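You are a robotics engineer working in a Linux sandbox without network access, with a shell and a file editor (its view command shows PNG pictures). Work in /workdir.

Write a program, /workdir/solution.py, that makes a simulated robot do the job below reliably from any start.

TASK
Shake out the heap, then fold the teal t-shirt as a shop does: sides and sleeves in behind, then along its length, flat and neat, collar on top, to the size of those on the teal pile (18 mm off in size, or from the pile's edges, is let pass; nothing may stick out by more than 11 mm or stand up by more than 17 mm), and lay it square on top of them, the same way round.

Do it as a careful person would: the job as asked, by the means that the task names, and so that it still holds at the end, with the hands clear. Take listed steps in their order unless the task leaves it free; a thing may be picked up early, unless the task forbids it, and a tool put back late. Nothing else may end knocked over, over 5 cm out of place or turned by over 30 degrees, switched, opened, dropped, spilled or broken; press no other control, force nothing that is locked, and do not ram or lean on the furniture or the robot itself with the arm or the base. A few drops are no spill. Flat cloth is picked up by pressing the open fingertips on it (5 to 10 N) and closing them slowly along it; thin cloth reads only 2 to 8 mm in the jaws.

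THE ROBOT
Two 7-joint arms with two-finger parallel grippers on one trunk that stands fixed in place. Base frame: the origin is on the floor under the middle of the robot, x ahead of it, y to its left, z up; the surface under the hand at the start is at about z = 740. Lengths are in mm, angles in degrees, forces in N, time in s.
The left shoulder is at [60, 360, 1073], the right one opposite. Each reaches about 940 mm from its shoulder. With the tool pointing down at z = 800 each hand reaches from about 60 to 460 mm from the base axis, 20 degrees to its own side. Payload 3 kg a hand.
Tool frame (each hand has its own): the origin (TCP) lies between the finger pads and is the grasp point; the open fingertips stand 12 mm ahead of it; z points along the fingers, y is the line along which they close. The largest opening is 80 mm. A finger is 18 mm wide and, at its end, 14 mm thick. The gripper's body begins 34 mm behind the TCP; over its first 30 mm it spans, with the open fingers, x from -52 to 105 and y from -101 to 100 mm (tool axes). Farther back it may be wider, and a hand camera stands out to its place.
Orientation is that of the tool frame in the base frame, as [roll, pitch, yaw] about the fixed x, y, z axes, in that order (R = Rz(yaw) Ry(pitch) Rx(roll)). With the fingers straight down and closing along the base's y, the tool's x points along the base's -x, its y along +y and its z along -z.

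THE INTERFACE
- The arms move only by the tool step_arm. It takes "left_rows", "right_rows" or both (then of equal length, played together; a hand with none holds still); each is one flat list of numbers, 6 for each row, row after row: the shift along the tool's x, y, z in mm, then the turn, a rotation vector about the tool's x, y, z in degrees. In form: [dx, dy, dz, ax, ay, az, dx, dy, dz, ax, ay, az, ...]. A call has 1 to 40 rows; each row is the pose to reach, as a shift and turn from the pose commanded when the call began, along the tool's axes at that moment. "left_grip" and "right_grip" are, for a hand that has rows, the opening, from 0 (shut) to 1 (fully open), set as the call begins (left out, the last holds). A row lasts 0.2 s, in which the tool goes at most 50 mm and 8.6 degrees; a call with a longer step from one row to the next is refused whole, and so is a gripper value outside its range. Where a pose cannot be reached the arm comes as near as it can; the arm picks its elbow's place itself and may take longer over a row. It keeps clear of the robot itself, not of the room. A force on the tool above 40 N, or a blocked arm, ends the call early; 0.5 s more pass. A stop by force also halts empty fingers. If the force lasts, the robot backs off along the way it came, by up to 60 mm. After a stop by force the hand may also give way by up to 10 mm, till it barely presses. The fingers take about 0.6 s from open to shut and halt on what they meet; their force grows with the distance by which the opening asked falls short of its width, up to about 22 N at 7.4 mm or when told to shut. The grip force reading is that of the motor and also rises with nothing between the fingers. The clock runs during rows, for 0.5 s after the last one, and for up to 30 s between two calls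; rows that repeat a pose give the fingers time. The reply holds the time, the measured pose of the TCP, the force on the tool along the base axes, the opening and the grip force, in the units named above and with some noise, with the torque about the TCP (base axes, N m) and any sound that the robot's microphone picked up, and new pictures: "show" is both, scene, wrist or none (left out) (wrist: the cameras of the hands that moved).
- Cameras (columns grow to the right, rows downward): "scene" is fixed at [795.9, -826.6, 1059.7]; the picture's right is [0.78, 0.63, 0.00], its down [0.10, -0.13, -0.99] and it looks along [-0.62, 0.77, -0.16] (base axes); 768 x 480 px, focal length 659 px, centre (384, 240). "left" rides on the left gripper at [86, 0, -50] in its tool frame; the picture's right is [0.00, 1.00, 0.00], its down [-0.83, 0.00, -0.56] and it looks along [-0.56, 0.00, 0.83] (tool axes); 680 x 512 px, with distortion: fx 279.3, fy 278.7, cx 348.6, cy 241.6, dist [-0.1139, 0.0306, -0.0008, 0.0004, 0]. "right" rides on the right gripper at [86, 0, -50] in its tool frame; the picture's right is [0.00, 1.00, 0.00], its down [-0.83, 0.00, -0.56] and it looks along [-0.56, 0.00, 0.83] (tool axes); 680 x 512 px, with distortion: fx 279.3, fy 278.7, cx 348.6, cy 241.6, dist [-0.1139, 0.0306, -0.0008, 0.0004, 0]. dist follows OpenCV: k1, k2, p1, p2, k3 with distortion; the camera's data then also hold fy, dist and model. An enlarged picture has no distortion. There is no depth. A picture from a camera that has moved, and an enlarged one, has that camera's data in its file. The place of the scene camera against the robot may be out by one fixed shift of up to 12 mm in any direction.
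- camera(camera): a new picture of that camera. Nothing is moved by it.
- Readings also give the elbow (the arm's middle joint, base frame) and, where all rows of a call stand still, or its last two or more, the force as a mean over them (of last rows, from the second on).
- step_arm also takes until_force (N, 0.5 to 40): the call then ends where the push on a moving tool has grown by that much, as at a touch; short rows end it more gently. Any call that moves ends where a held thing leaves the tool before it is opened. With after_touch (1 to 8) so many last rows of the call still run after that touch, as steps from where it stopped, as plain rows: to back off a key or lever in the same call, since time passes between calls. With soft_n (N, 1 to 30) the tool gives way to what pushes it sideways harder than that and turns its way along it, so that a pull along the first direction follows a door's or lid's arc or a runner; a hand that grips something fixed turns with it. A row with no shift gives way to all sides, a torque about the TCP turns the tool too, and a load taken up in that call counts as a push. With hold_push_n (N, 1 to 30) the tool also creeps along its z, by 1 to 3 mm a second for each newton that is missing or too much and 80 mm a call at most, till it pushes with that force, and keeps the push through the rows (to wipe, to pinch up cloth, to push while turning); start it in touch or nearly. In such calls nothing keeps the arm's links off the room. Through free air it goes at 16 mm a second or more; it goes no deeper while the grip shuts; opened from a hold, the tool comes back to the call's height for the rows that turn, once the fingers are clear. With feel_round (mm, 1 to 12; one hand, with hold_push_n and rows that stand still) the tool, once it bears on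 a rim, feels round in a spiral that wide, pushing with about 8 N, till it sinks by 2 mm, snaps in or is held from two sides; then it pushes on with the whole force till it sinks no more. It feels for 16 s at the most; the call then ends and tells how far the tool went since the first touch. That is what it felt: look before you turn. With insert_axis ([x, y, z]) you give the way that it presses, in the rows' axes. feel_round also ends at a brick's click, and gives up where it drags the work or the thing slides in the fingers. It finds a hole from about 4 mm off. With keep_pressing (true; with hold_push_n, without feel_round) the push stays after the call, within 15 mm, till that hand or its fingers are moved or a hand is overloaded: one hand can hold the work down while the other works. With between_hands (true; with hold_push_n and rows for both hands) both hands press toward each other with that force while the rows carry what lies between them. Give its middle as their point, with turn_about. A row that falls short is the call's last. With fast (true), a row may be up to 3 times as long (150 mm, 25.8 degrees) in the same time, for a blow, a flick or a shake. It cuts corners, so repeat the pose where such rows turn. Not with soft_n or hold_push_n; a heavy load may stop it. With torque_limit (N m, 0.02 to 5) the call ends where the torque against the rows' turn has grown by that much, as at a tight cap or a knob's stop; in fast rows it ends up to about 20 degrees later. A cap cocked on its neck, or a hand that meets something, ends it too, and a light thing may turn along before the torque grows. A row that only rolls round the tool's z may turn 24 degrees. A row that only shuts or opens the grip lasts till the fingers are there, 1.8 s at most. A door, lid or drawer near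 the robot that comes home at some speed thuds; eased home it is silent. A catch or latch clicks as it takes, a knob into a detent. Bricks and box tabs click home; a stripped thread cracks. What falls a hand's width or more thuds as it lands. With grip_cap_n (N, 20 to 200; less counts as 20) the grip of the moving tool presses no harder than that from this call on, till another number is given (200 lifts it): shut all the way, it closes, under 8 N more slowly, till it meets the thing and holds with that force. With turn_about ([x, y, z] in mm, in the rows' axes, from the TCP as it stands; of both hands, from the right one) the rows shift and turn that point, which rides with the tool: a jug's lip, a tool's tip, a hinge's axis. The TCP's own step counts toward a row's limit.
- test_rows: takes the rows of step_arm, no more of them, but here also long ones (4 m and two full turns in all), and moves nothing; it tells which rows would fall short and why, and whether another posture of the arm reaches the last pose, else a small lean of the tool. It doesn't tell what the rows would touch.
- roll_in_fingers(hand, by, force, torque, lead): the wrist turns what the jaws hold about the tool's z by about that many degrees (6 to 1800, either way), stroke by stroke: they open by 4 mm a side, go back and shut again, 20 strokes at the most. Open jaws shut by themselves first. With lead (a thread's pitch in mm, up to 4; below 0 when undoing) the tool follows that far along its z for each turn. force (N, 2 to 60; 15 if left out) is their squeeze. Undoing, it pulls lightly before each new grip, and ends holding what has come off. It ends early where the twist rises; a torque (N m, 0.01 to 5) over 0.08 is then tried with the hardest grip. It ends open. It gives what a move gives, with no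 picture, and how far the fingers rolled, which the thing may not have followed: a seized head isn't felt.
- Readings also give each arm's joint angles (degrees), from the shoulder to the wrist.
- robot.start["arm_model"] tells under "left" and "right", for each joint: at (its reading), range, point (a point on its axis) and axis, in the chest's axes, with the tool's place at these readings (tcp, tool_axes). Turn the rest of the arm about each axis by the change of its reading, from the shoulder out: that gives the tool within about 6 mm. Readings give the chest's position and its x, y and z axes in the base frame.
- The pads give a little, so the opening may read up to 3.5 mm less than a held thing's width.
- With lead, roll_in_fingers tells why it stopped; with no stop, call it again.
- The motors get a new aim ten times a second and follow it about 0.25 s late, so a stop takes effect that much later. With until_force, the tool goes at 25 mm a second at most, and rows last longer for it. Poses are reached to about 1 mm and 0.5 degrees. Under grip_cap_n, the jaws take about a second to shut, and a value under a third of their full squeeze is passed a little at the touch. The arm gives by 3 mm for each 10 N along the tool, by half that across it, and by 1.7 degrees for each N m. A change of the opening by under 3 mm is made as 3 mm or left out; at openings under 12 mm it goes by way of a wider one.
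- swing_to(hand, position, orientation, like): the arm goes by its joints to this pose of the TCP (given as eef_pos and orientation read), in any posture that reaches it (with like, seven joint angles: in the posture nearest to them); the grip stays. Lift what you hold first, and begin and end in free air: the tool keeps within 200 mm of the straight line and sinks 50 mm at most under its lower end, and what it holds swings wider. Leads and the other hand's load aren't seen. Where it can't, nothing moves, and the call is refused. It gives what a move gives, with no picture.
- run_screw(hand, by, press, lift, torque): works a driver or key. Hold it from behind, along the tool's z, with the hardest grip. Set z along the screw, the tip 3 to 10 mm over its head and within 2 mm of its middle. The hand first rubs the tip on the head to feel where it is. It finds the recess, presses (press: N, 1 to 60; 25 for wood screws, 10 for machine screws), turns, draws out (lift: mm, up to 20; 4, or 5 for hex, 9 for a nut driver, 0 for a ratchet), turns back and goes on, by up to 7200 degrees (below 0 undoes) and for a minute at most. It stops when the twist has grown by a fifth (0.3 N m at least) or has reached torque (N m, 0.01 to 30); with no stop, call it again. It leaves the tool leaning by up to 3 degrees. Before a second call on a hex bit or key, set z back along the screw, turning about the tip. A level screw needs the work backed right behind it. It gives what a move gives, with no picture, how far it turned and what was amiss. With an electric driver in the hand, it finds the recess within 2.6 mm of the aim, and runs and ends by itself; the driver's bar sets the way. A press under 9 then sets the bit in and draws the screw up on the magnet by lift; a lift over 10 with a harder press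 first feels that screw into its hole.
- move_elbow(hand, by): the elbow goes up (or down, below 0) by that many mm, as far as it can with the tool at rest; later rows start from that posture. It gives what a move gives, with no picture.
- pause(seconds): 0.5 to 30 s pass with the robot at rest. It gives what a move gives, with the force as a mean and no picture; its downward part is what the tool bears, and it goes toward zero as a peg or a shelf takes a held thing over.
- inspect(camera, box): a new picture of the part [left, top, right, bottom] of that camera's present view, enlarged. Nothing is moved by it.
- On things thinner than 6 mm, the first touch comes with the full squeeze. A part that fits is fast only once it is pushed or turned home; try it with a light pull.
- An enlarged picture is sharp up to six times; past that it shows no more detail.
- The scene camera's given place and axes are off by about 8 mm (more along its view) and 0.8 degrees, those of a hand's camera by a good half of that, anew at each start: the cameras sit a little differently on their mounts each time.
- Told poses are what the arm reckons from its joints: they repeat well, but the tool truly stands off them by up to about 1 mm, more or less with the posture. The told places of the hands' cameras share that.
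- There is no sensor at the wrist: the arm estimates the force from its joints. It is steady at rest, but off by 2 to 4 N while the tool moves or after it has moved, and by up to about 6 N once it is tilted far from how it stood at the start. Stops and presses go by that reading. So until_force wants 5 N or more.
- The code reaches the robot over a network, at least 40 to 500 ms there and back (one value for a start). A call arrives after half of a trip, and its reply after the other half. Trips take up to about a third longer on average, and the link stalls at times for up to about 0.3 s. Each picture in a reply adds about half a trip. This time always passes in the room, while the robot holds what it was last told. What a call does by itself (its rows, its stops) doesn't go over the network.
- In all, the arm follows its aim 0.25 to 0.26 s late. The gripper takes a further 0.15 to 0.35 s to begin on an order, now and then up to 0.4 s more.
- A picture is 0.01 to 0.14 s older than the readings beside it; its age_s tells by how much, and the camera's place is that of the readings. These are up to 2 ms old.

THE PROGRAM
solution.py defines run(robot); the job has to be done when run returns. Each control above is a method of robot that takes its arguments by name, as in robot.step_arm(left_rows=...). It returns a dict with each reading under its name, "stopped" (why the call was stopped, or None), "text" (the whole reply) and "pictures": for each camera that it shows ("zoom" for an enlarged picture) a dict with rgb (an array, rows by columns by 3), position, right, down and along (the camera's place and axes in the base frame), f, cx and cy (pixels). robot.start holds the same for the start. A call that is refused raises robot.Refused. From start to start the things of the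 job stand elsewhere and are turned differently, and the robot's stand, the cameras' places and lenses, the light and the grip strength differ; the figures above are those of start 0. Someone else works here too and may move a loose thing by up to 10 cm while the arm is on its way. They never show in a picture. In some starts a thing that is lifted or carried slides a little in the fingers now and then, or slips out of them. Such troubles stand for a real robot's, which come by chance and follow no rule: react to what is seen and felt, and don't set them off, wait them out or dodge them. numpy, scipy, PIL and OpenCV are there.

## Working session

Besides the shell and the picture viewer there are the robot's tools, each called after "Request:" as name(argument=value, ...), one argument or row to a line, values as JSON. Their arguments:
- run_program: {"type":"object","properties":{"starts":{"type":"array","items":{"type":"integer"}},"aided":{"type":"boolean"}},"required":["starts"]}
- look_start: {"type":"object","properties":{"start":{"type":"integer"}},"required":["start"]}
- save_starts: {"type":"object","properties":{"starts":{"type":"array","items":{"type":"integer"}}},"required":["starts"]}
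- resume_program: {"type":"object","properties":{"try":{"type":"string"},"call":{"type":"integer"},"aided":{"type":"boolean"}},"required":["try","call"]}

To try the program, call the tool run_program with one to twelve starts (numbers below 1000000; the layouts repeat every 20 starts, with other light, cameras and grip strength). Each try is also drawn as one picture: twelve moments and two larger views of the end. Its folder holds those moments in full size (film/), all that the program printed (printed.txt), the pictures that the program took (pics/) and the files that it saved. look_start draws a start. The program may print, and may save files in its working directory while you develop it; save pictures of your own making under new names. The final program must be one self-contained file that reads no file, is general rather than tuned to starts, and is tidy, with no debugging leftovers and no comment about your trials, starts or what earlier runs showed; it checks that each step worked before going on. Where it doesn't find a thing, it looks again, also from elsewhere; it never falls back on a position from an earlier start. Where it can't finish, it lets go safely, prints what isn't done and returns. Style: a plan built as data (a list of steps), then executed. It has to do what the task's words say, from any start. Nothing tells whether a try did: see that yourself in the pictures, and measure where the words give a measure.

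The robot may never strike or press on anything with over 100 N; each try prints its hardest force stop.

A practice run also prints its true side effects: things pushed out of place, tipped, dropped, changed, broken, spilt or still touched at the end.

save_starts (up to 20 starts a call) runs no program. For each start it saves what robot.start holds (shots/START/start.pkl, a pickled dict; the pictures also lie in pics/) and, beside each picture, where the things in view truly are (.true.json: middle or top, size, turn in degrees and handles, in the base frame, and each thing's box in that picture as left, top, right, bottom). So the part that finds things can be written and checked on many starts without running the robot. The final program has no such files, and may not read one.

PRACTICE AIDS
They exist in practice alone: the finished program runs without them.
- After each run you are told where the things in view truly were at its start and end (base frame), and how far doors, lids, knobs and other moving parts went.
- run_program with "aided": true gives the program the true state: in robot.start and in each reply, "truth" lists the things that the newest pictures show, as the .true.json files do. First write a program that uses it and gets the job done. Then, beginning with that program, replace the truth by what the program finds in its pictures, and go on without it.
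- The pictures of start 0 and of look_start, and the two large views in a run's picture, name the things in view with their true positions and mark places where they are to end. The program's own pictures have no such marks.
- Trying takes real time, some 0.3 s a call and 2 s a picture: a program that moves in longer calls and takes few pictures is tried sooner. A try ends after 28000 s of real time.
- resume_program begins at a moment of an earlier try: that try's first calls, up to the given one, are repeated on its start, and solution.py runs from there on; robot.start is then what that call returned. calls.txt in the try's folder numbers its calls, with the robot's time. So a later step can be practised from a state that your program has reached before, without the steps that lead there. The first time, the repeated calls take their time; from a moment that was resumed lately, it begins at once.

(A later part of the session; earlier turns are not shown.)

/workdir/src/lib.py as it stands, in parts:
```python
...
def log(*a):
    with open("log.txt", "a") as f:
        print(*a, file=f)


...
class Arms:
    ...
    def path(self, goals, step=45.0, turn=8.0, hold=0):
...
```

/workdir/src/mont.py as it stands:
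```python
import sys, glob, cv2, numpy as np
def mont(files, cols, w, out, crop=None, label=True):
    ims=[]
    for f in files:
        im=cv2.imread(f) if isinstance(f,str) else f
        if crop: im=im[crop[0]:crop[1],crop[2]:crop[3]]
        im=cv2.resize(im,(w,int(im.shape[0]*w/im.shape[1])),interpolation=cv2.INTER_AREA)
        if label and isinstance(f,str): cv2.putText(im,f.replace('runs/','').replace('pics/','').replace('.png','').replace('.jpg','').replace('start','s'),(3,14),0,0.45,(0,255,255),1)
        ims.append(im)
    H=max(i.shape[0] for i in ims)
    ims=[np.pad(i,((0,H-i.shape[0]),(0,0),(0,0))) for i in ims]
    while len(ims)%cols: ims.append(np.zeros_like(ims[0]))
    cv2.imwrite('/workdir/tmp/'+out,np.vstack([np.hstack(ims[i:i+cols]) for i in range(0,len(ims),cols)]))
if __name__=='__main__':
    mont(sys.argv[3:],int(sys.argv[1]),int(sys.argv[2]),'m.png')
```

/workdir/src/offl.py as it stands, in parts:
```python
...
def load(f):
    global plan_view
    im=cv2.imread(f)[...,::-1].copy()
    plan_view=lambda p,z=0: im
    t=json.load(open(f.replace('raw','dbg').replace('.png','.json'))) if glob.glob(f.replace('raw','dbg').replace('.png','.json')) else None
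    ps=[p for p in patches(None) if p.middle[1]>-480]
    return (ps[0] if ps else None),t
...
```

View /workdir/tmp/m.png

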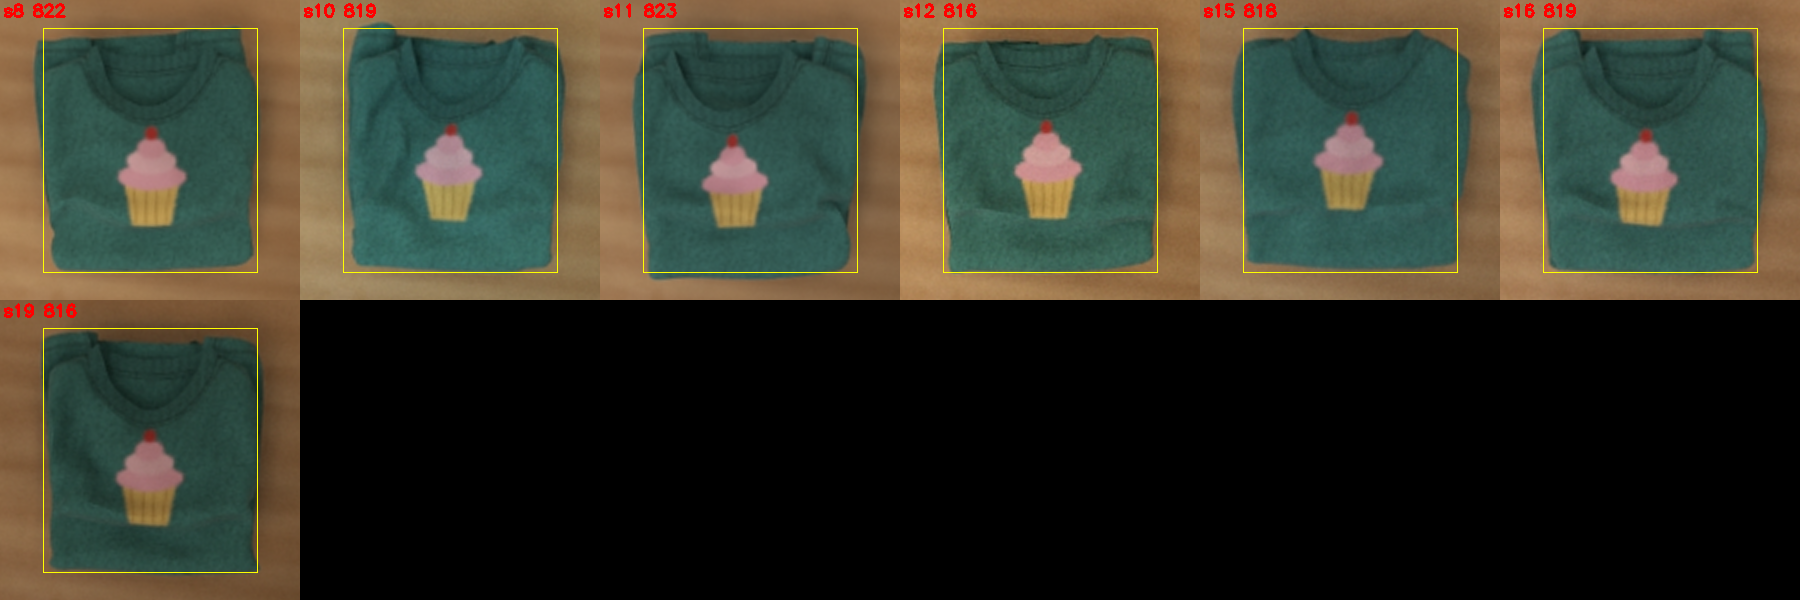

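```bash
cd /workdir && for s in 9 13 14 17 18; do echo "== $s"; grep -v '^   T' runs/015_start$s/log.txt | cut -c1-330 | awk '/ raise /{f=1} f{print}' | head -24; done
```

```text
== 9
#137 raise t=421.9 wall=2537 stop=None
   l p=[345.7, 115.6, 1046.8] err=0.5/0.2 F=[0.0, -0.4, 0.1] w=6.3 q=[1, -36, 38, 150, 24, 62, -73]
   r p=[334.7, -41.1, 1045.6] err=1.8/0.1 F=[-0.9, 1.5, 2.6] w=5.9 q=[18, -23, 30, 144, 13, 58, -48]
#138 carry t=426.1 wall=2562 stop=None
   l p=[622.6, -161.4, 1046.5] err=0.7/0.3 F=[0.7, 0.8, -0.2] w=6.3 q=[26, 51, 34, 50, -26, 84, -36]
   r p=[627.6, -320.5, 1045.6] err=1.9/0.3 F=[-0.6, 1.8, 0.3] w=5.9 q=[-1, 5, 5, 116, 0, 59, -88]
#139 lay t=430.9 wall=2601 stop=None
   l p=[362.3, -172.6, 809.5] err=1.0/0.5 F=[3.7, 0.5, 1.8] w=6.3 q=[34, 37, 27, 113, -46, 36, 7]
   r p=[368.0, -329.3, 810.3] err=1.5/0.2 F=[3.2, 1.5, 4.7] w=5.9 q=[49, 9, -57, 171, -58, -11, -41]
#140 release t=434.7 wall=2627 stop=None
   l p=[361.7, -171.8, 842.9] err=36.2/0.2 F=[1.2, 0.3, 0.1] w=63.6 q=[32, 33, 30, 115, -42, 39, 4]
   r p=[367.6, -330.2, 817.5] err=61.7/0.2 F=[-0.7, 2.5, 0.1] w=64.4 q=[47, 5, -57, 171, -59, -7, -42]
#141 release SHORT t=435.6 wall=2633 stop=None
   l p=[362.4, -172.5, 860.7] err=18.4/0.3 F=[1.8, 0.5, -0.7] w=63.6 q=[32, 31, 31, 115, -40, 40, 2]
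   r p=[367.7, -329.8, 817.5] err=61.7/0.2 F=[-1.4, 2.4, 1.7] w=64.4 q=[48, 5, -56, 171, -59, -7, -42]
#142 release SHORT SHORT t=436.7 wall=2639 stop=None
   l p=[361.2, -173.1, 871.0] err=8.1/0.2 F=[3.9, -0.2, 0.2] w=63.6 q=[31, 30, 32, 115, -39, 41, 2]
   r p=[367.5, -329.7, 817.6] err=61.6/0.2 F=[-1.3, 2.2, 1.8] w=64.4 q=[48, 5, -56, 171, -59, -7, -42]
#143 release SHORT SHORT SHORT t=437.7 wall=2646 stop=None
   l p=[361.8, -171.9, 874.6] err=4.5/0.2 F=[3.0, 0.5, -0.6] w=63.6 q=[31, 29, 32, 115, -38, 41, 1]
   r p=[367.5, -329.8, 817.5] err=61.7/0.2 F=[-1.2, 2.1, 1.8] w=64.4 q=[48, 5, -56, 171, -59, -7, -42]
FAILED a hand did not get there
#144 clear t=439.4 wall=2656 stop=None
   l p=[361.7, -171.9, 874.7] err=0.1/0.0 F=[3.1, 0.5, -0.4] w=79.5 q=[31, 29, 32, 115, -38, 41, 1]
== 13
#151 raise t=432.7 wall=2544 stop=None
   l p=[363.8, 118.6, 1046.7] err=0.5/0.4 F=[0.7, -0.7, 0.3] w=4.5 q=[-3, -34, 39, 148, 24, 62, -76]
   r p=[353.8, -40.5, 1045.3] err=2.0/0.2 F=[-1.7, -0.2, -0.2] w=5.1 q=[19, -20, 28, 142, 11, 57, -45]
#152 carry t=436.5 wall=2571 stop=None
   l p=[613.7, -156.9, 1046.9] err=0.7/0.4 F=[1.6, -0.6, 0.9] w=4.5 q=[22, 48, 38, 57, -28, 82, -33]
   r p=[624.5, -313.7, 1047.1] err=0.7/0.4 F=[-0.1, -0.1, -1.0] w=5.1 q=[1, 4, 4, 117, -1, 59, -89]
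#153 lay t=441.1 wall=2607 stop=stopped in row 19 (left hand): the arm was blocked (arm near the other arm); the commanded pose is now the measured one
   l p=[368.0, -173.1, 814.5] err=15.1/0.3 F=[0.6, -0.6, 1.6] w=4.2 q=[30, 38, 31, 112, -47, 38, 8]
   r p=[378.9, -330.3, 815.2] err=16.1/0.3 F=[-1.0, 0.7, 1.3] w=4.8 q=[6, 3, 0, 174, 2, -7, -90]
FAILED stopped in row 19 (left hand): the arm was blocked (arm near the other arm); the commanded pose is now the measured one
#154 clear t=443.4 wall=2623 stop=None
   l p=[368.1, -172.8, 814.9] err=0.5/0.1 F=[1.1, 0.3, 0.6] w=80.0 q=[30, 38, 31, 112, -47, 38, 8]
   r p=[378.8, -330.1, 814.9] err=0.4/0.1 F=[-1.2, 0.7, -0.1] w=80.0 q=[6, 3, 0, 174, 2, -7, -89]
#155 up t=444.9 wall=2633 stop=None
   l p=[367.7, -172.7, 950.3] err=0.5/0.1 F=[1.0, 0.6, 0.1] w=80.0 q=[23, 23, 41, 114, -32, 49, -3]
#156 up t=445.7 wall=2639 stop=None
   r p=[378.8, -330.1, 814.9] err=147.7/0.1 F=[-1.4, 0.8, -0.1] w=80.0 q=[6, 3, 0, 174, 2, -7, -89]
#157 up SHORT t=448.8 wall=2646 stop=None
   r p=[438.1, -324.7, 950.1] err=0.3/0.2 F=[1.2, -0.3, -0.1] w=80.0 q=[35, -25, -35, 164, -27, 30, -69]
== 14
#133 raise t=399.4 wall=2257 stop=None
   l p=[358.2, 106.0, 1045.3] err=2.0/0.1 F=[-1.2, -1.6, -0.9] w=2.0 q=[32, -26, 8, 149, 4, 57, -53]
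   r p=[354.3, -51.6, 1046.0] err=1.1/0.2 F=[0.5, -0.1, 0.1] w=5.3 q=[33, -20, 13, 143, 5, 56, -48]
#134 carry t=404.0 wall=2300 stop=None
   l p=[621.6, -159.8, 1045.6] err=1.7/0.3 F=[-0.4, -0.8, -2.1] w=2.1 q=[26, 50, 32, 52, -24, 84, -35]
   r p=[631.0, -318.7, 1045.9] err=1.5/0.2 F=[-0.2, 1.9, 0.3] w=5.0 q=[14, 6, -10, 115, 1, 59, -90]
#135 lay t=409.1 wall=2357 stop=None
   l p=[361.5, -175.1, 809.2] err=0.4/0.2 F=[0.3, 1.1, 1.1] w=2.1 q=[37, 36, 25, 113, -43, 35, 6]
   r p=[374.6, -332.4, 810.0] err=3.8/0.4 F=[2.7, -0.7, 3.4] w=5.0 q=[10, 4, -4, 175, 3, -9, -89]
#136 release t=412.2 wall=2384 stop=stopped in row 7 (left hand): the arm was blocked (arm near the other arm); the commanded pose is now the measured one
   l p=[361.0, -175.3, 809.6] err=69.5/0.2 F=[1.4, -1.5, 0.4] w=64.1 q=[37, 36, 25, 113, -43, 35, 6]
   r p=[373.1, -332.7, 807.7] err=71.5/0.5 F=[0.8, -0.2, 1.4] w=63.8 q=[8, 5, -3, 175, -3, -9, -86]
FAILED stopped in row 7 (left hand): the arm was blocked (arm near the other arm); the commanded pose is now the measured one
#137 clear t=413.9 wall=2397 stop=None
   l p=[361.4, -175.1, 809.1] err=0.7/0.1 F=[-0.1, -2.3, 0.3] w=79.9 q=[37, 36, 25, 113, -43, 35, 6]
   r p=[373.2, -333.0, 807.5] err=0.4/0.0 F=[0.7, -0.5, 2.0] w=79.9 q=[7, 5, -3, 175, -3, -9, -86]
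#138 up t=415.4 wall=2406 stop=None
   l p=[361.6, -175.1, 950.1] err=0.4/0.0 F=[1.7, -0.6, 2.3] w=79.9 q=[31, 21, 34, 114, -28, 47, -5]
#139 up t=417.8 wall=2418 stop=None
   r p=[438.9, -327.4, 950.0] err=0.4/0.1 F=[0.1, -0.3, 0.0] w=79.9 q=[35, -24, -35, 163, -26, 30, -70]
== 17
#176 raise t=549.3 wall=2968 stop=None
   l p=[339.6, 95.6, 1047.1] err=0.7/0.2 F=[-1.3, -0.5, 1.3] w=5.9 q=[24, -29, 19, 150, 11, 58, -56]
   r p=[341.3, -62.6, 1044.7] err=2.4/0.4 F=[-0.8, 1.8, -1.6] w=6.8 q=[43, -22, 3, 146, 2, 56, -44]
#177 carry t=554.1 wall=2997 stop=None
   l p=[627.9, -159.7, 1046.9] err=0.6/0.2 F=[-0.6, 0.9, 1.4] w=5.9 q=[23, 54, 42, 49, -33, 86, -34]
   r p=[635.5, -317.8, 1046.3] err=1.2/0.2 F=[1.4, 3.4, -2.8] w=6.8 q=[25, 7, -21, 114, 3, 59, -91]
#178 lay t=561.1 wall=3045 stop=None
   l p=[405.1, -171.1, 825.7] err=41.0/0.6 F=[-1.7, 1.0, 1.3] w=5.7 q=[22, 42, 38, 108, -51, 43, 4]
   r p=[405.3, -328.2, 820.2] err=31.8/0.2 F=[1.2, 2.5, -0.3] w=6.6 q=[-78, 17, 65, 161, -82, 13, -26]
#179 lay SHORT t=562.9 wall=3061 stop=None
   l p=[367.3, -171.7, 810.3] err=1.6/0.5 F=[0.1, -2.2, 4.6] w=5.9 q=[25, 41, 37, 112, -53, 41, 10]
   r p=[376.0, -329.9, 810.1] err=1.2/0.2 F=[1.8, 2.2, -0.3] w=6.8 q=[-77, 16, 62, 163, -95, 11, -16]
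#180 release t=569.3 wall=3098 stop=None
   l p=[368.1, -171.8, 879.3] err=0.7/0.3 F=[1.2, 0.1, 1.0] w=63.6 q=[20, 33, 44, 114, -46, 46, 5]
   r p=[376.0, -330.3, 879.6] err=0.3/0.3 F=[0.7, 2.3, 0.0] w=64.0 q=[83, 16, -90, 151, -135, -26, 41]
#181 park t=573.6 wall=3100 stop=None
   l p=[440.9, 459.4, 1079.6] err=1.2/0.3 F=[-0.6, -0.5, 0.6] w=63.6 q=[-28, -28, 12, 145, 7, 63, -50]
#182 look pile t=575.2 wall=3102 stop=None
   r p=[390.7, -322.2, 919.6] err=238.3/88.3 F=[1.8, 1.1, -0.3] w=80.1 q=[82, 10, -81, 140, -162, -33, 83]
   l p=[441.0, 459.7, 1079.3] err=1.3/0.2 F=[0.1, -0.4, 0.7] w=79.6 q=[-28, -28, 12, 145, 6, 63, -50]
#183 look pile SHORT t=576.2 wall=3102 stop=None
   r p=[396.6, -320.0, 924.7] err=230.4/86.9 F=[0.8, 2.5, -2.4] w=80.1 q=[82, 8, -81, 140, -164, -33, 87]
   l p=[441.1, 459.8, 1079.1] err=1.4/0.3 F=[0.4, -0.9, 1.1] w=79.6 q=[-28, -28, 12, 145, 6, 63, -50]
#184 look pile SHORT SHORT t=577.3 wall=3103 stop=None
== 18
#129 raise t=374.3 wall=2358 stop=None
   l p=[346.2, 103.0, 1046.0] err=1.4/0.1 F=[-0.3, 0.4, -1.6] w=4.8 q=[3, -34, 37, 149, 23, 61, -65]
   r p=[347.6, -55.7, 1046.5] err=0.9/0.3 F=[-0.9, 0.5, -0.3] w=4.8 q=[17, -23, 28, 144, 13, 58, -55]
#130 carry t=378.1 wall=2388 stop=None
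   l p=[618.7, -167.0, 1046.7] err=0.9/0.2 F=[0.8, 0.4, -0.6] w=4.8 q=[27, 51, 34, 50, -26, 84, -37]
   r p=[620.5, -325.7, 1046.1] err=0.9/0.4 F=[-0.9, 0.6, -0.2] w=4.8 q=[-2, 4, 6, 118, -1, 58, -87]
#131 lay t=382.9 wall=2429 stop=None
   l p=[359.0, -171.2, 810.3] err=1.8/0.3 F=[2.5, -0.1, 2.9] w=4.8 q=[34, 37, 28, 114, -46, 36, 5]
   r p=[358.7, -327.7, 809.9] err=1.5/0.3 F=[0.5, 1.3, 2.3] w=4.8 q=[9, 8, -21, 162, -105, -5, 4]
#132 release t=387.4 wall=2459 stop=None
   l p=[358.3, -170.3, 878.9] err=1.1/0.3 F=[0.4, 0.6, 0.0] w=63.6 q=[30, 29, 33, 116, -39, 41, 0]
   r p=[358.6, -328.1, 879.8] err=0.5/0.2 F=[-0.5, 0.1, 0.6] w=64.2 q=[92, 14, -97, 152, -142, -24, 51]
#133 park t=391.4 wall=2461 stop=None
   l p=[438.8, 459.4, 1080.6] err=1.5/0.1 F=[0.2, 0.2, -0.4] w=63.6 q=[-16, -28, 1, 145, 0, 63, -45]
#134 look pile t=392.8 wall=2463 stop=None
   r p=[377.2, -319.0, 921.7] err=235.5/85.1 F=[0.0, 0.7, -0.3] w=80.1 q=[95, 9, -93, 142, -164, -33, 89]
   l p=[439.4, 459.7, 1080.0] err=0.7/0.2 F=[0.5, 0.2, -0.4] w=79.5 q=[-16, -28, 1, 145, 0, 63, -45]
#135 look pile SHORT t=393.6 wall=2464 stop=None
   r p=[377.3, -318.8, 921.8] err=235.3/84.6 F=[-0.6, 1.3, -0.3] w=80.1 q=[95, 9, -93, 142, -163, -33, 89]
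   l p=[439.4, 459.6, 1080.0] err=0.7/0.2 F=[0.4, 0.2, -0.4] w=79.5 q=[-16, -28, 1, 145, 0, 63, -45]
#136 look pile SHORT SHORT t=394.5 wall=2465 stop=None
   r p=[378.2, -317.8, 922.8] err=233.7/84.1 F=[-0.5, -0.5, -0.5] w=80.1 q=[95, 9, -93, 142, -163, -33, 89]
   l p=[439.3, 459.7, 1080.0] err=0.8/0.2 F=[0.1, 0.4, -0.6] w=79.5 q=[-16, -28, 1, 145, 0, 63, -45]
#137 look pile SHORT SHORT SHORT t=395.3 wall=2466 stop=None
```

```bash
cd /workdir && for s in 8 12 16 19 10; do echo "== $s"; grep -v '^   T' runs/015_start$s/log.txt | cut -c1-230 | awk '/ raise /{f=1} f{print}' | head -15; done; echo; grep -v '^   T' runs/015_start17/log.txt | cut -c1-260 | awk '/^#143/{f=1} f{print}' | head -50
```

```text
== 8
#130 raise t=372.9 wall=2179 stop=None
   l p=[341.6, 94.9, 1044.8] err=2.3/0.0 F=[-0.6, 0.1, -0.4] w=6.7 q=[-3, -36, 43, 148, 27, 63, -67]
   r p=[347.2, -63.1, 1045.3] err=2.4/0.2 F=[-1.3, 1.6, -1.5] w=5.7 q=[33, -22, 12, 145, 5, 56, -50]
#131 carry t=376.8 wall=2214 stop=None
   l p=[620.4, -154.7, 1046.3] err=1.0/0.2 F=[-0.9, 0.7, -1.3] w=6.7 q=[21, 52, 43, 54, -32, 84, -32]
   r p=[631.8, -313.0, 1046.1] err=1.1/0.2 F=[-1.5, 0.3, -1.6] w=5.7 q=[15, 6, -11, 115, 1, 59, -90]
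#132 lay t=381.2 wall=2264 stop=None
   l p=[360.5, -175.2, 810.4] err=1.4/0.2 F=[1.4, -0.7, 2.3] w=6.9 q=[20, 44, 42, 110, -43, 43, 2]
   r p=[372.3, -332.4, 809.8] err=0.8/0.3 F=[-0.2, -1.5, 0.1] w=5.8 q=[14, 2, -9, 170, 0, 8, -90]
#133 release t=385.1 wall=2299 stop=None
   l p=[359.8, -175.1, 879.1] err=1.0/0.3 F=[-0.4, 0.6, -0.5] w=63.6 q=[15, 38, 49, 111, -38, 48, -1]
   r p=[373.9, -332.5, 878.9] err=1.8/0.1 F=[-1.3, -0.6, -1.1] w=64.3 q=[15, -17, -12, 171, -9, 25, -84]
#134 park t=389.2 wall=2303 stop=None
   l p=[439.0, 460.1, 1079.7] err=1.0/0.4 F=[-0.6, 0.2, -0.8] w=63.6 q=[-39, -30, 22, 145, 12, 64, -55]
#135 look pile t=393.8 wall=2306 stop=None
== 12
#99 raise t=291.6 wall=1771 stop=None
   l p=[348.4, 97.3, 1046.1] err=1.1/0.4 F=[0.5, -1.8, -0.1] w=6.6 q=[-5, -36, 44, 148, 27, 63, -69]
   r p=[349.6, -60.6, 1045.6] err=1.7/0.0 F=[-0.2, 1.5, 1.0] w=4.8 q=[25, -22, 20, 145, 9, 57, -52]
#100 carry t=295.4 wall=1806 stop=None
   l p=[615.8, -158.0, 1045.9] err=1.2/0.2 F=[0.3, -1.8, -1.2] w=6.6 q=[22, 50, 39, 55, -29, 83, -32]
   r p=[626.1, -315.7, 1046.8] err=0.5/0.1 F=[-1.0, 0.6, -0.1] w=4.8 q=[7, 5, -2, 116, 0, 59, -90]
#101 lay t=299.9 wall=1867 stop=None
   l p=[356.3, -174.8, 810.7] err=1.8/0.2 F=[4.4, -0.4, 3.4] w=6.9 q=[24, 42, 39, 111, -40, 41, 0]
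   r p=[366.8, -332.3, 809.9] err=1.2/0.1 F=[2.1, 0.6, 3.1] w=4.8 q=[7, 1, -2, 172, 0, 7, -88]
#102 release t=303.3 wall=1908 stop=None
   l p=[356.0, -173.9, 878.6] err=1.4/0.3 F=[0.7, -2.0, -0.4] w=63.6 q=[19, 34, 44, 112, -33, 46, -4]
   r p=[366.2, -332.8, 878.5] err=1.2/0.2 F=[-0.5, -0.6, 1.5] w=63.6 q=[6, -18, -2, 173, -1, 25, -88]
#103 park t=307.3 wall=1912 stop=None
   l p=[438.4, 459.2, 1080.2] err=1.8/0.4 F=[0.8, -1.9, -0.6] w=63.6 q=[-30, -29, 14, 145, 8, 63, -51]
#104 look pile t=311.1 wall=1915 stop=None
== 16
#101 raise t=312.4 wall=1866 stop=None
   l p=[335.7, 91.4, 1045.3] err=2.7/0.1 F=[-2.4, 0.7, -0.3] w=5.8 q=[50, -27, -6, 150, -3, 57, -45]
   r p=[337.0, -67.1, 1046.3] err=0.7/0.3 F=[-0.1, 2.1, -0.8] w=5.8 q=[25, -25, 20, 146, 10, 58, -50]
#102 carry t=317.4 wall=1909 stop=None
   l p=[609.8, -157.8, 1046.5] err=0.5/0.1 F=[-2.6, -0.3, 0.0] w=5.8 q=[28, 46, 27, 58, -19, 80, -36]
   r p=[619.1, -315.2, 1047.1] err=0.3/0.2 F=[0.0, 1.0, -0.8] w=5.8 q=[8, 4, -3, 118, 0, 59, -89]
#103 lay t=321.9 wall=1961 stop=None
   l p=[349.9, -173.3, 809.6] err=0.9/0.2 F=[-2.1, 0.2, 2.7] w=5.8 q=[36, 36, 26, 113, -26, 36, -8]
   r p=[358.9, -330.8, 810.5] err=1.5/0.2 F=[2.0, 2.1, 2.3] w=6.0 q=[8, 0, -2, 173, 1, 7, -89]
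#104 release t=325.9 wall=1996 stop=None
   l p=[350.3, -173.5, 878.4] err=1.2/0.3 F=[-0.2, 2.4, 0.4] w=64.2 q=[32, 29, 30, 114, -21, 43, -11]
   r p=[358.0, -331.4, 878.8] err=1.5/0.2 F=[1.6, 1.4, -0.9] w=64.0 q=[24, -20, -24, 174, -18, 26, -76]
#105 park t=330.7 wall=2000 stop=None
   l p=[439.5, 458.7, 1080.1] err=1.4/0.2 F=[-0.2, 0.3, -0.1] w=64.2 q=[-12, -28, -2, 145, -1, 63, -43]
#106 look pile t=334.5 wall=2004 stop=None
== 19
#102 raise t=306.6 wall=1715 stop=None
   l p=[332.9, 93.9, 1045.1] err=1.9/0.0 F=[0.5, 0.0, -0.5] w=6.7 q=[8, -33, 34, 150, 21, 60, -60]
   r p=[337.7, -64.1, 1045.5] err=2.3/0.1 F=[0.8, 0.1, -0.4] w=6.7 q=[26, -25, 20, 146, 10, 57, -53]
#103 carry t=310.5 wall=1753 stop=None
   l p=[623.5, -157.8, 1045.1] err=2.1/0.4 F=[2.2, 0.2, -0.8] w=6.7 q=[26, 51, 34, 52, -25, 84, -35]
   r p=[633.3, -315.6, 1046.4] err=1.5/0.1 F=[-0.1, 0.6, 0.5] w=6.7 q=[7, 6, -2, 115, 0, 59, -89]
#104 lay t=315.2 wall=1808 stop=None
   l p=[364.4, -175.2, 810.8] err=2.2/0.3 F=[4.7, 1.5, 2.8] w=7.0 q=[28, 40, 34, 110, -34, 40, -4]
   r p=[373.9, -331.6, 810.6] err=1.6/0.4 F=[3.8, -0.8, 5.2] w=6.7 q=[7, 2, -2, 170, -1, 7, -88]
#105 release t=319.8 wall=1859 stop=None
   l p=[363.5, -174.5, 879.1] err=0.8/0.2 F=[0.3, -1.2, -0.2] w=63.6 q=[24, 32, 39, 112, -28, 45, -7]
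   r p=[374.5, -331.0, 878.7] err=1.3/0.3 F=[0.5, -0.7, -0.1] w=64.4 q=[7, -16, -2, 171, -2, 25, -87]
#106 park t=323.9 wall=1863 stop=None
   l p=[440.7, 459.8, 1080.3] err=0.8/0.5 F=[0.1, 0.0, -1.3] w=63.6 q=[-23, -28, 8, 145, 4, 63, -48]
#107 look pile t=327.9 wall=1867 stop=None
== 10
#143 raise t=415.4 wall=2544 stop=None
   l p=[345.9, 110.2, 1046.7] err=0.7/0.3 F=[-0.1, -0.6, 1.1] w=4.7 q=[4, -34, 36, 150, 22, 61, -69]
   r p=[338.1, -47.6, 1044.7] err=2.4/0.2 F=[-0.2, -0.2, -1.2] w=5.5 q=[14, -25, 33, 144, 16, 58, -52]
#144 carry t=419.6 wall=2580 stop=None
   l p=[619.0, -156.7, 1047.5] err=0.7/0.2 F=[0.5, -1.1, 1.2] w=4.7 q=[26, 48, 31, 55, -23, 82, -35]
   r p=[629.4, -314.8, 1046.0] err=1.1/0.3 F=[-0.6, 0.0, -0.3] w=5.5 q=[-5, 5, 10, 116, -1, 59, -88]
#145 lay t=424.4 wall=2619 stop=None
   l p=[359.4, -173.4, 810.2] err=1.3/0.1 F=[2.3, -1.3, 3.3] w=4.7 q=[37, 36, 25, 114, -42, 36, 6]
   r p=[369.6, -331.1, 810.5] err=1.6/0.0 F=[4.2, -0.3, 3.9] w=5.5 q=[44, 9, -53, 169, -65, -11, -37]
#146 release t=428.2 wall=2647 stop=None
   l p=[359.0, -173.8, 878.9] err=0.8/0.2 F=[1.0, 0.9, -0.3] w=64.0 q=[34, 28, 30, 115, -36, 41, 1]
   r p=[368.5, -331.4, 879.4] err=0.6/0.1 F=[0.4, 1.0, -0.3] w=64.4 q=[43, -25, -55, 174, -59, 21, -49]
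#147 park t=432.5 wall=2650 stop=None
   l p=[438.6, 461.5, 1078.4] err=2.6/0.4 F=[-0.3, 0.2, 2.0] w=64.0 q=[-9, -28, -6, 146, -3, 62, -43]
#148 look pile t=436.3 wall=2654 stop=None

#143 shut t=440.0 wall=2674 stop=None
   r p=[749.8, -152.5, 754.3] err=1.9/0.1 F=[1.5, 0.0, 6.2] w=2.6 q=[35, 59, -24, 80, 28, 47, 5]
   l p=[411.2, -208.2, 754.8] err=1.4/0.3 F=[-1.6, -0.3, 5.6] w=1.8 q=[-83, -63, 134, 91, 52, 53, 29]
#144 fold t=444.0 wall=2693 stop=None
   l p=[412.8, -162.7, 837.2] err=204.7/25.1 F=[-0.9, -0.9, 2.8] w=1.5 q=[-56, -80, 102, 118, 112, 69, -4]
   r p=[749.6, -121.5, 802.7] err=110.8/0.2 F=[1.2, 1.1, -2.9] w=2.6 q=[34, 54, -20, 79, 21, 51, 11]
#145 fold SHORT t=447.5 wall=2711 stop=None
   l p=[423.2, 37.6, 792.9] err=1.7/0.6 F=[-0.6, 0.7, 1.1] w=1.5 q=[-57, -82, 102, 132, 93, 76, -12]
   r p=[755.8, -14.5, 780.6] err=1.4/0.2 F=[0.1, 1.8, -0.4] w=2.6 q=[37, 68, -18, 56, 20, 59, 22]
#146 release t=451.1 wall=2721 stop=None
   l p=[423.0, 37.8, 864.0] err=0.7/0.3 F=[-0.1, -1.2, 1.8] w=60.3 q=[-55, -79, 93, 133, 84, 80, -10]
   r p=[755.9, -14.3, 849.9] err=0.8/0.2 F=[2.6, -0.1, -2.4] w=60.3 q=[38, 60, -19, 60, 18, 63, 22]
#147 back t=454.1 wall=2723 stop=None
   l p=[440.4, 300.9, 1048.8] err=1.6/0.3 F=[-0.4, 1.3, 2.1] w=60.3 q=[-70, -74, 62, 144, 58, 92, -39]
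#148 look shirt t=457.9 wall=2725 stop=None
   r p=[469.8, 24.0, 1330.6] err=1.2/0.2 F=[1.3, -0.4, -3.0] w=80.1 q=[48, 21, -15, 50, 18, 123, 41]
   l p=[441.1, 460.4, 1079.4] err=1.3/0.3 F=[0.0, -2.1, 1.3] w=80.1 q=[-85, -57, 57, 141, 45, 82, -83]
untwist left [-16.2, -27.5, 1.2, 145.2, 0.9, 62.2, -46.0]
   truth strip {'name': 'teal t-shirt', 'centre': [518.0, 13.0, 748.0], 'corners': [[310.0, -67.0, 745.0], [775.0, -80.0, 744.0], [776.0, 97.0, 750.0], [309.0, 111.0, 753.0]], 'top_z': 791.0, 'own_corners': [[761.0, 14.0, 757.0], [763.0, 0.0, 754.0], [440.0, 1
FOLD right [-6.0, -4.0, -3.0, -3.0, -3.0, -3.0, -2.0, -2.0, 0.0, 1.0, -1.0, -1.0, -1.0, -0.0, -2.0, -2.0, -2.0, -1.0, -1.0] 99
STRIP [531.  15.] 178.4 480 191
   widths [176, 180, 184, 186, 186, 189, 190, 192, 192, 194, 196, 196, 188]
#151 hover t=467.6 wall=2736 stop=None
   l p=[769.0, 87.7, 781.9] err=18.1/0.2 F=[0.3, -1.3, 2.1] w=31.5 q=[164, -99, -90, 62, -98, 86, -46]
   r p=[766.9, -70.1, 764.4] err=0.8/0.1 F=[1.1, 2.3, -1.1] w=30.6 q=[27, 64, -8, 63, 9, 53, -70]
#152 hover SHORT t=468.7 wall=2741 stop=None
   l p=[769.6, 88.2, 779.6] err=15.8/0.2 F=[0.0, -1.1, 1.3] w=31.5 q=[164, -99, -90, 62, -98, 86, -46]
   r p=[765.9, -70.5, 763.7] err=0.5/0.1 F=[0.9, 2.7, -1.1] w=30.6 q=[27, 64, -8, 63, 9, 53, -70]
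#153 hover SHORT SHORT t=469.7 wall=2746 stop=None
   l p=[769.4, 87.9, 777.0] err=13.2/0.2 F=[-0.5, -1.4, 2.0] w=31.5 q=[164, -99, -90, 62, -98, 86, -46]
   r p=[765.9, -70.5, 763.6] err=0.6/0.1 F=[0.8, 2.7, -1.1] w=30.6 q=[27, 64, -8, 63, 9, 53, -70]
#154 touch t=470.7 wall=2751 stop=None
   l p=[768.5, 87.5, 774.4] err=17.6/0.3 F=[-0.5, -0.7, 2.0] w=31.5 q=[164, -99, -90, 62, -98, 86, -46]
   r p=[766.1, -70.1, 755.8] err=1.2/0.3 F=[-0.1, 1.7, 4.0] w=30.8 q=[27, 65, -8, 62, 9, 53, -70]
#155 shut t=472.4 wall=2760 stop=None
   l p=[753.6, 88.0, 772.3] err=2.2/0.2 F=[-1.0, 0.3, 1.4] w=0.0 q=[160, -100, -91, 68, -99, 86, -43]
   r p=[752.4, -70.1, 756.0] err=2.0/0.3 F=[2.1, 2.0, 3.4] w=2.6 q=[28, 62, -8, 69, 9, 50, -70]
MISSED edge
#156 again t=475.5 wall=2773 stop=None
   l p=[753.6, 88.8, 812.6] err=0.9/0.1 F=[0.7, -0.7, 0.8] w=40.0 q=[160, -91, -96, 70, -89, 84, -42]
   r p=[750.6, -70.3, 792.8] err=2.9/0.2 F=[0.7, 0.5, -1.3] w=39.6 q=[29, 57, -8, 72, 8, 52, -70]
#157 hover t=477.3 wall=2776 stop=None
   l p=[761.6, 86.1, 764.5] err=0.5/0.2 F=[-0.4, 0.4, -0.4] w=34.1 q=[164, -91, -103, 64, -86, 78, -44]
   r p=[757.3, -69.2, 763.7] err=1.0/0.2 F=[2.5, 2.1, -1.1] w=33.7 q=[28, 62, -8, 67, 8, 51, -69]
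#158 touch t=478.9 wall=2785 stop=None
   l p=[761.7, 86.2, 756.4] err=0.7/0.3 F=[-1.6, 0.2, 5.9] w=33.9 q=[164, -92, -103, 63, -86, 77, -44]
   r p=[757.6, -68.9, 755.6] err=1.8/0.1 F=[1.3, 1.9, 6.1] w=33.7 q=[27, 63, -7, 66, 8, 51, -70]
#159 shut t=480.8 wall=2795 stop=None
   l p=[745.8, 86.9, 756.8] err=1.8/0.3 F=[1.2, 1.6, 5.1] w=4.0 q=[160, -94, -101, 70, -90, 78, -42]
   r p=[742.6, -69.0, 755.5] err=2.5/0.2 F=[4.6, 0.8, 6.3] w=2.6 q=[28, 60, -7, 73, 9, 48, -70]
```

```bash
cd /workdir && cat > src/twist.py <<'E'
import sys,re,glob
run=sys.argv[1]
for d in sorted(glob.glob(f'runs/{run}_start*')):
    L=open(d+'/log.txt').read().split('\n'); tag=''; out=[]; state={'l':0,'r':0}; prev={}
    for l in L:
        if l.startswith('#'): tag=l.split(' t=')[0]
        if l.startswith('untwist'): state[l.split()[1][0]]=0
        m=re.match(r'   ([lr]) p=(\[.*?\]).* q=(\[.*\])',l)
        if m:
            q=eval(m[3]); bad=abs(q[2])>62
            if bad and not state[m[1]]: out.append(f'{tag} {m[1]} from {prev.get(m[1])} -> {q[:4]} at {[round(x) for x in eval(m[2])]}')
            state[m[1]]=bad; prev[m[1]]=q[:4]
    print(d); [print('    ',o) for o in out]
E
python3 src/twist.py 015
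```

```text
runs/015_start10
     #112 pre l from [-44, -31, 27, 145] -> [-68, -17, 109, 152] at [401, 124, 851]
     #124 fold l from [-1, 67, 34, 69] -> [-80, -17, 142, 160] at [290, 108, 784]
runs/015_start11
     #70 fold l from [-2, 64, 33, 74] -> [-79, -17, 145, 159] at [268, 86, 783]
runs/015_start12
     #83 release l from [2, 16, 35, 160] -> [-15, -13, 73, 164] at [286, 98, 854]
runs/015_start13
     #17 hang r from [-22, -27, 30, 126] -> [-8, 12, 67, 69] at [429, 50, 1351]
runs/015_start14
     #17 hang r from [-23, -27, 31, 126] -> [-8, 12, 66, 69] at [430, 50, 1350]
     #28 hover r from [-43, -6, 62, 85] -> [-61, -52, 118, 141] at [366, -62, 764]
     #35 lay r from [-37, -45, 43, 136] -> [-130, -57, 137, 98] at [698, -233, 762]
     #113 fold l from [-6, 68, 38, 72] -> [-86, -17, 147, 159] at [294, 103, 782]
runs/015_start15
     #17 hang r from [-23, -28, 31, 126] -> [-9, 12, 68, 69] at [429, 51, 1350]
     #85 fold l from [-2, 67, 35, 70] -> [-76, -20, 142, 156] at [281, 70, 781]
runs/015_start16
     #17 hang r from [-22, -27, 30, 126] -> [-8, 12, 66, 69] at [430, 50, 1349]
     #83 fold l from [-1, 66, 34, 71] -> [-80, -18, 144, 158] at [281, 90, 782]
runs/015_start17
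     #17 hang r from [-28, -29, 34, 126] -> [-11, 16, 74, 68] at [431, 51, 1350]
     #25 drag r from [-49, -40, 24, 141] -> [-50, -8, 67, 86] at [478, -149, 1299]
     #140 pre l from [-51, -33, 33, 144] -> [-62, -25, 104, 150] at [399, 125, 850]
     #151 hover l from [-85, -57, 57, 141] -> [164, -99, -90, 62] at [769, 88, 782]
     #178 lay r from [25, 7, -21, 114] -> [-78, 17, 65, 161] at [405, -328, 820]
     #180 release r from [-77, 16, 62, 163] -> [83, 16, -90, 151] at [376, -330, 880]
runs/015_start18
     #17 hang r from [-31, -30, 37, 126] -> [-12, 16, 76, 69] at [432, 50, 1350]
     #25 drag r from [-49, -40, 24, 141] -> [-53, -8, 70, 85] at [480, -151, 1300]
     #34 lay r from [-36, -44, 41, 136] -> [-132, -56, 138, 99] at [700, -248, 763]
     #113 release l from [5, 17, 32, 159] -> [-12, -10, 68, 164] at [286, 96, 851]
     #132 release r from [9, 8, -21, 162] -> [92, 14, -97, 152] at [359, -328, 880]
runs/015_start19
     #86 look shirt r from [-8, -3, 62, 162] -> [-20, 8, 66, 96] at [438, 21, 1180]
runs/015_start8
     #113 fold l from [-6, 66, 37, 75] -> [-76, -20, 139, 157] at [289, 90, 781]
runs/015_start9
     #121 release l from [8, 14, 27, 162] -> [-6, -13, 63, 167] at [281, 114, 852]
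```

```bash
cd /workdir && f=""; for s in 8 11 12 16; do z=($(ls runs/015_start$s/pics/*zoom.png)); f="$f ${z[1]} ${z[4]} ${z[3]}"; done; python3 src/mont.py 3 560 $f
```

```text
(no output)
```

View /workdir/tmp/m.png

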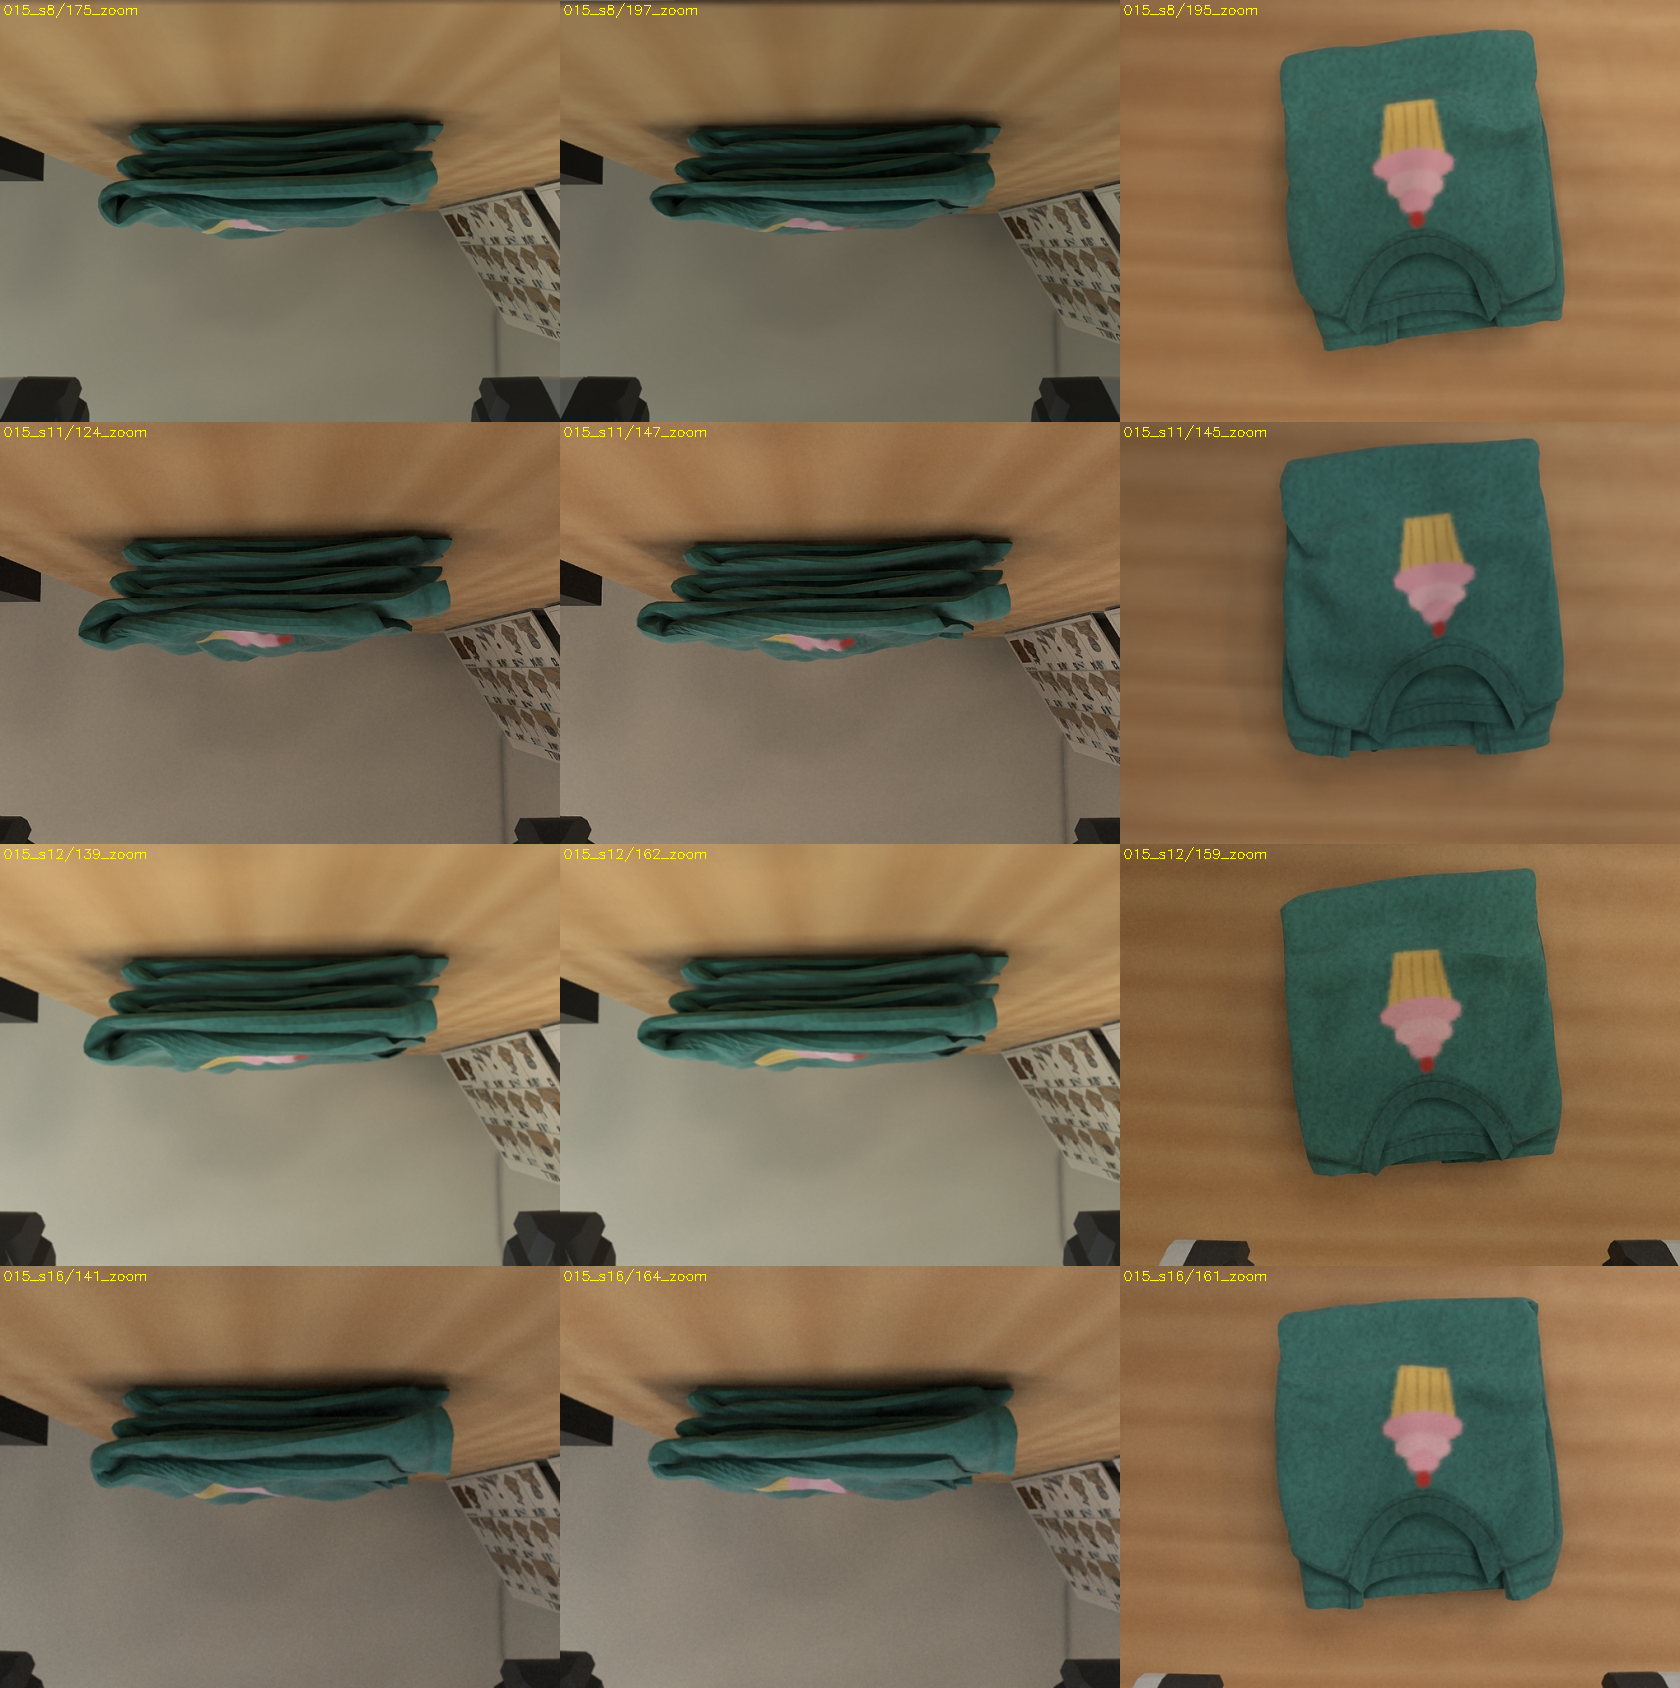

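```bash
cd /workdir && cat > src/sides.py <<'E'
import sys,glob,re,json; sys.path.insert(0,'/workdir/src')
import cv2, numpy as np
from mont import mont
run=sys.argv[1]; names=sys.argv[2].split(','); ims=[]
for s in sys.argv[3:]:
    for n in names:
        f=sorted(glob.glob(f'runs/{run}_start{s}/raw*_{n}.png'))
        if not f: ims.append(np.zeros((300,300,3),'u1')); continue
        f=f[-1]; im=cv2.imread(f)[180:350,245:435] if n in('side','strip','hem') else cv2.imread(f)[190:360,245:435]
        im=cv2.resize(np.clip(im*1.5,0,255).astype('u1'),None,fx=1.6,fy=1.6,interpolation=cv2.INTER_CUBIC)
        j=f.replace('raw','dbg').replace('.png','.json')
        t=json.load(open(j))['top_z'] if glob.glob(j) else 0
        cv2.putText(im,f's{s} {n} {t:.0f}',(3,16),0,0.55,(0,0,255),2); ims.append(im)
mont(ims,6,300,'m.png')
E
python3 src/sides.py 015 side,strip $(seq 8 19); for s in $(seq 8 19); do echo -n "s$s "; grep -v '^   T' runs/015_start$s/log.txt | awk '/^SIDE/{f=1} /^STRIP/{f=0} f' | grep -A2 " shut \| fold " | grep -o "^   [lr] \|w=[0-9.]*" | tr -d '\n'; echo; done
```

```text
s8    l w=2.3   r w=2.8   l w=2.3   r w=2.3   r w=3.0   l w=1.1   l w=0.9   r w=2.9
s9    l w=2.2   r w=3.0   l w=2.2   r w=2.6   r w=2.6   l w=1.9   l w=1.1   r w=2.6
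s10    l w=2.0   r w=2.0   l w=2.0   r w=2.0   r w=2.0   l w=2.0   l w=2.0   r w=2.0
s11    l w=2.1   r w=2.1   l w=2.1   r w=2.0   r w=2.0   l w=3.0   l w=2.9   r w=2.0
s12    l w=2.1   r w=1.5   l w=2.1   r w=1.5   r w=2.1   l w=1.5   l w=1.2   r w=2.1
s13    l w=2.2   r w=3.8   l w=2.2   r w=3.8   r w=2.2   l w=1.6   l w=1.6   r w=2.2
s14    l w=2.9   r w=4.5   l w=2.8   r w=4.1   r w=2.5   l w=2.7   l w=2.2   r w=2.5
s15    l w=3.0   r w=3.0   l w=3.0   r w=3.0   r w=3.0   l w=2.2   l w=2.2   r w=3.0
s16    l w=2.2   r w=2.0   l w=2.2   r w=2.0   r w=2.0   l w=1.5   l w=1.2   r w=2.0
s17    l w=2.4   r w=3.7   l w=2.4   r w=1.8   r w=2.6   l w=1.8   l w=1.5   r w=2.6   l w=1.5   r w=2.6
s18    l w=2.1   r w=2.1   l w=2.1   r w=2.1   r w=0.0   l w=2.1   r w=3.9   l w=2.1   l w=1.8   r w=3.9
s19    l w=2.2   r w=2.2   l w=2.2   r w=1.9   r w=1.9   l w=2.6   l w=2.6   r w=1.9
```

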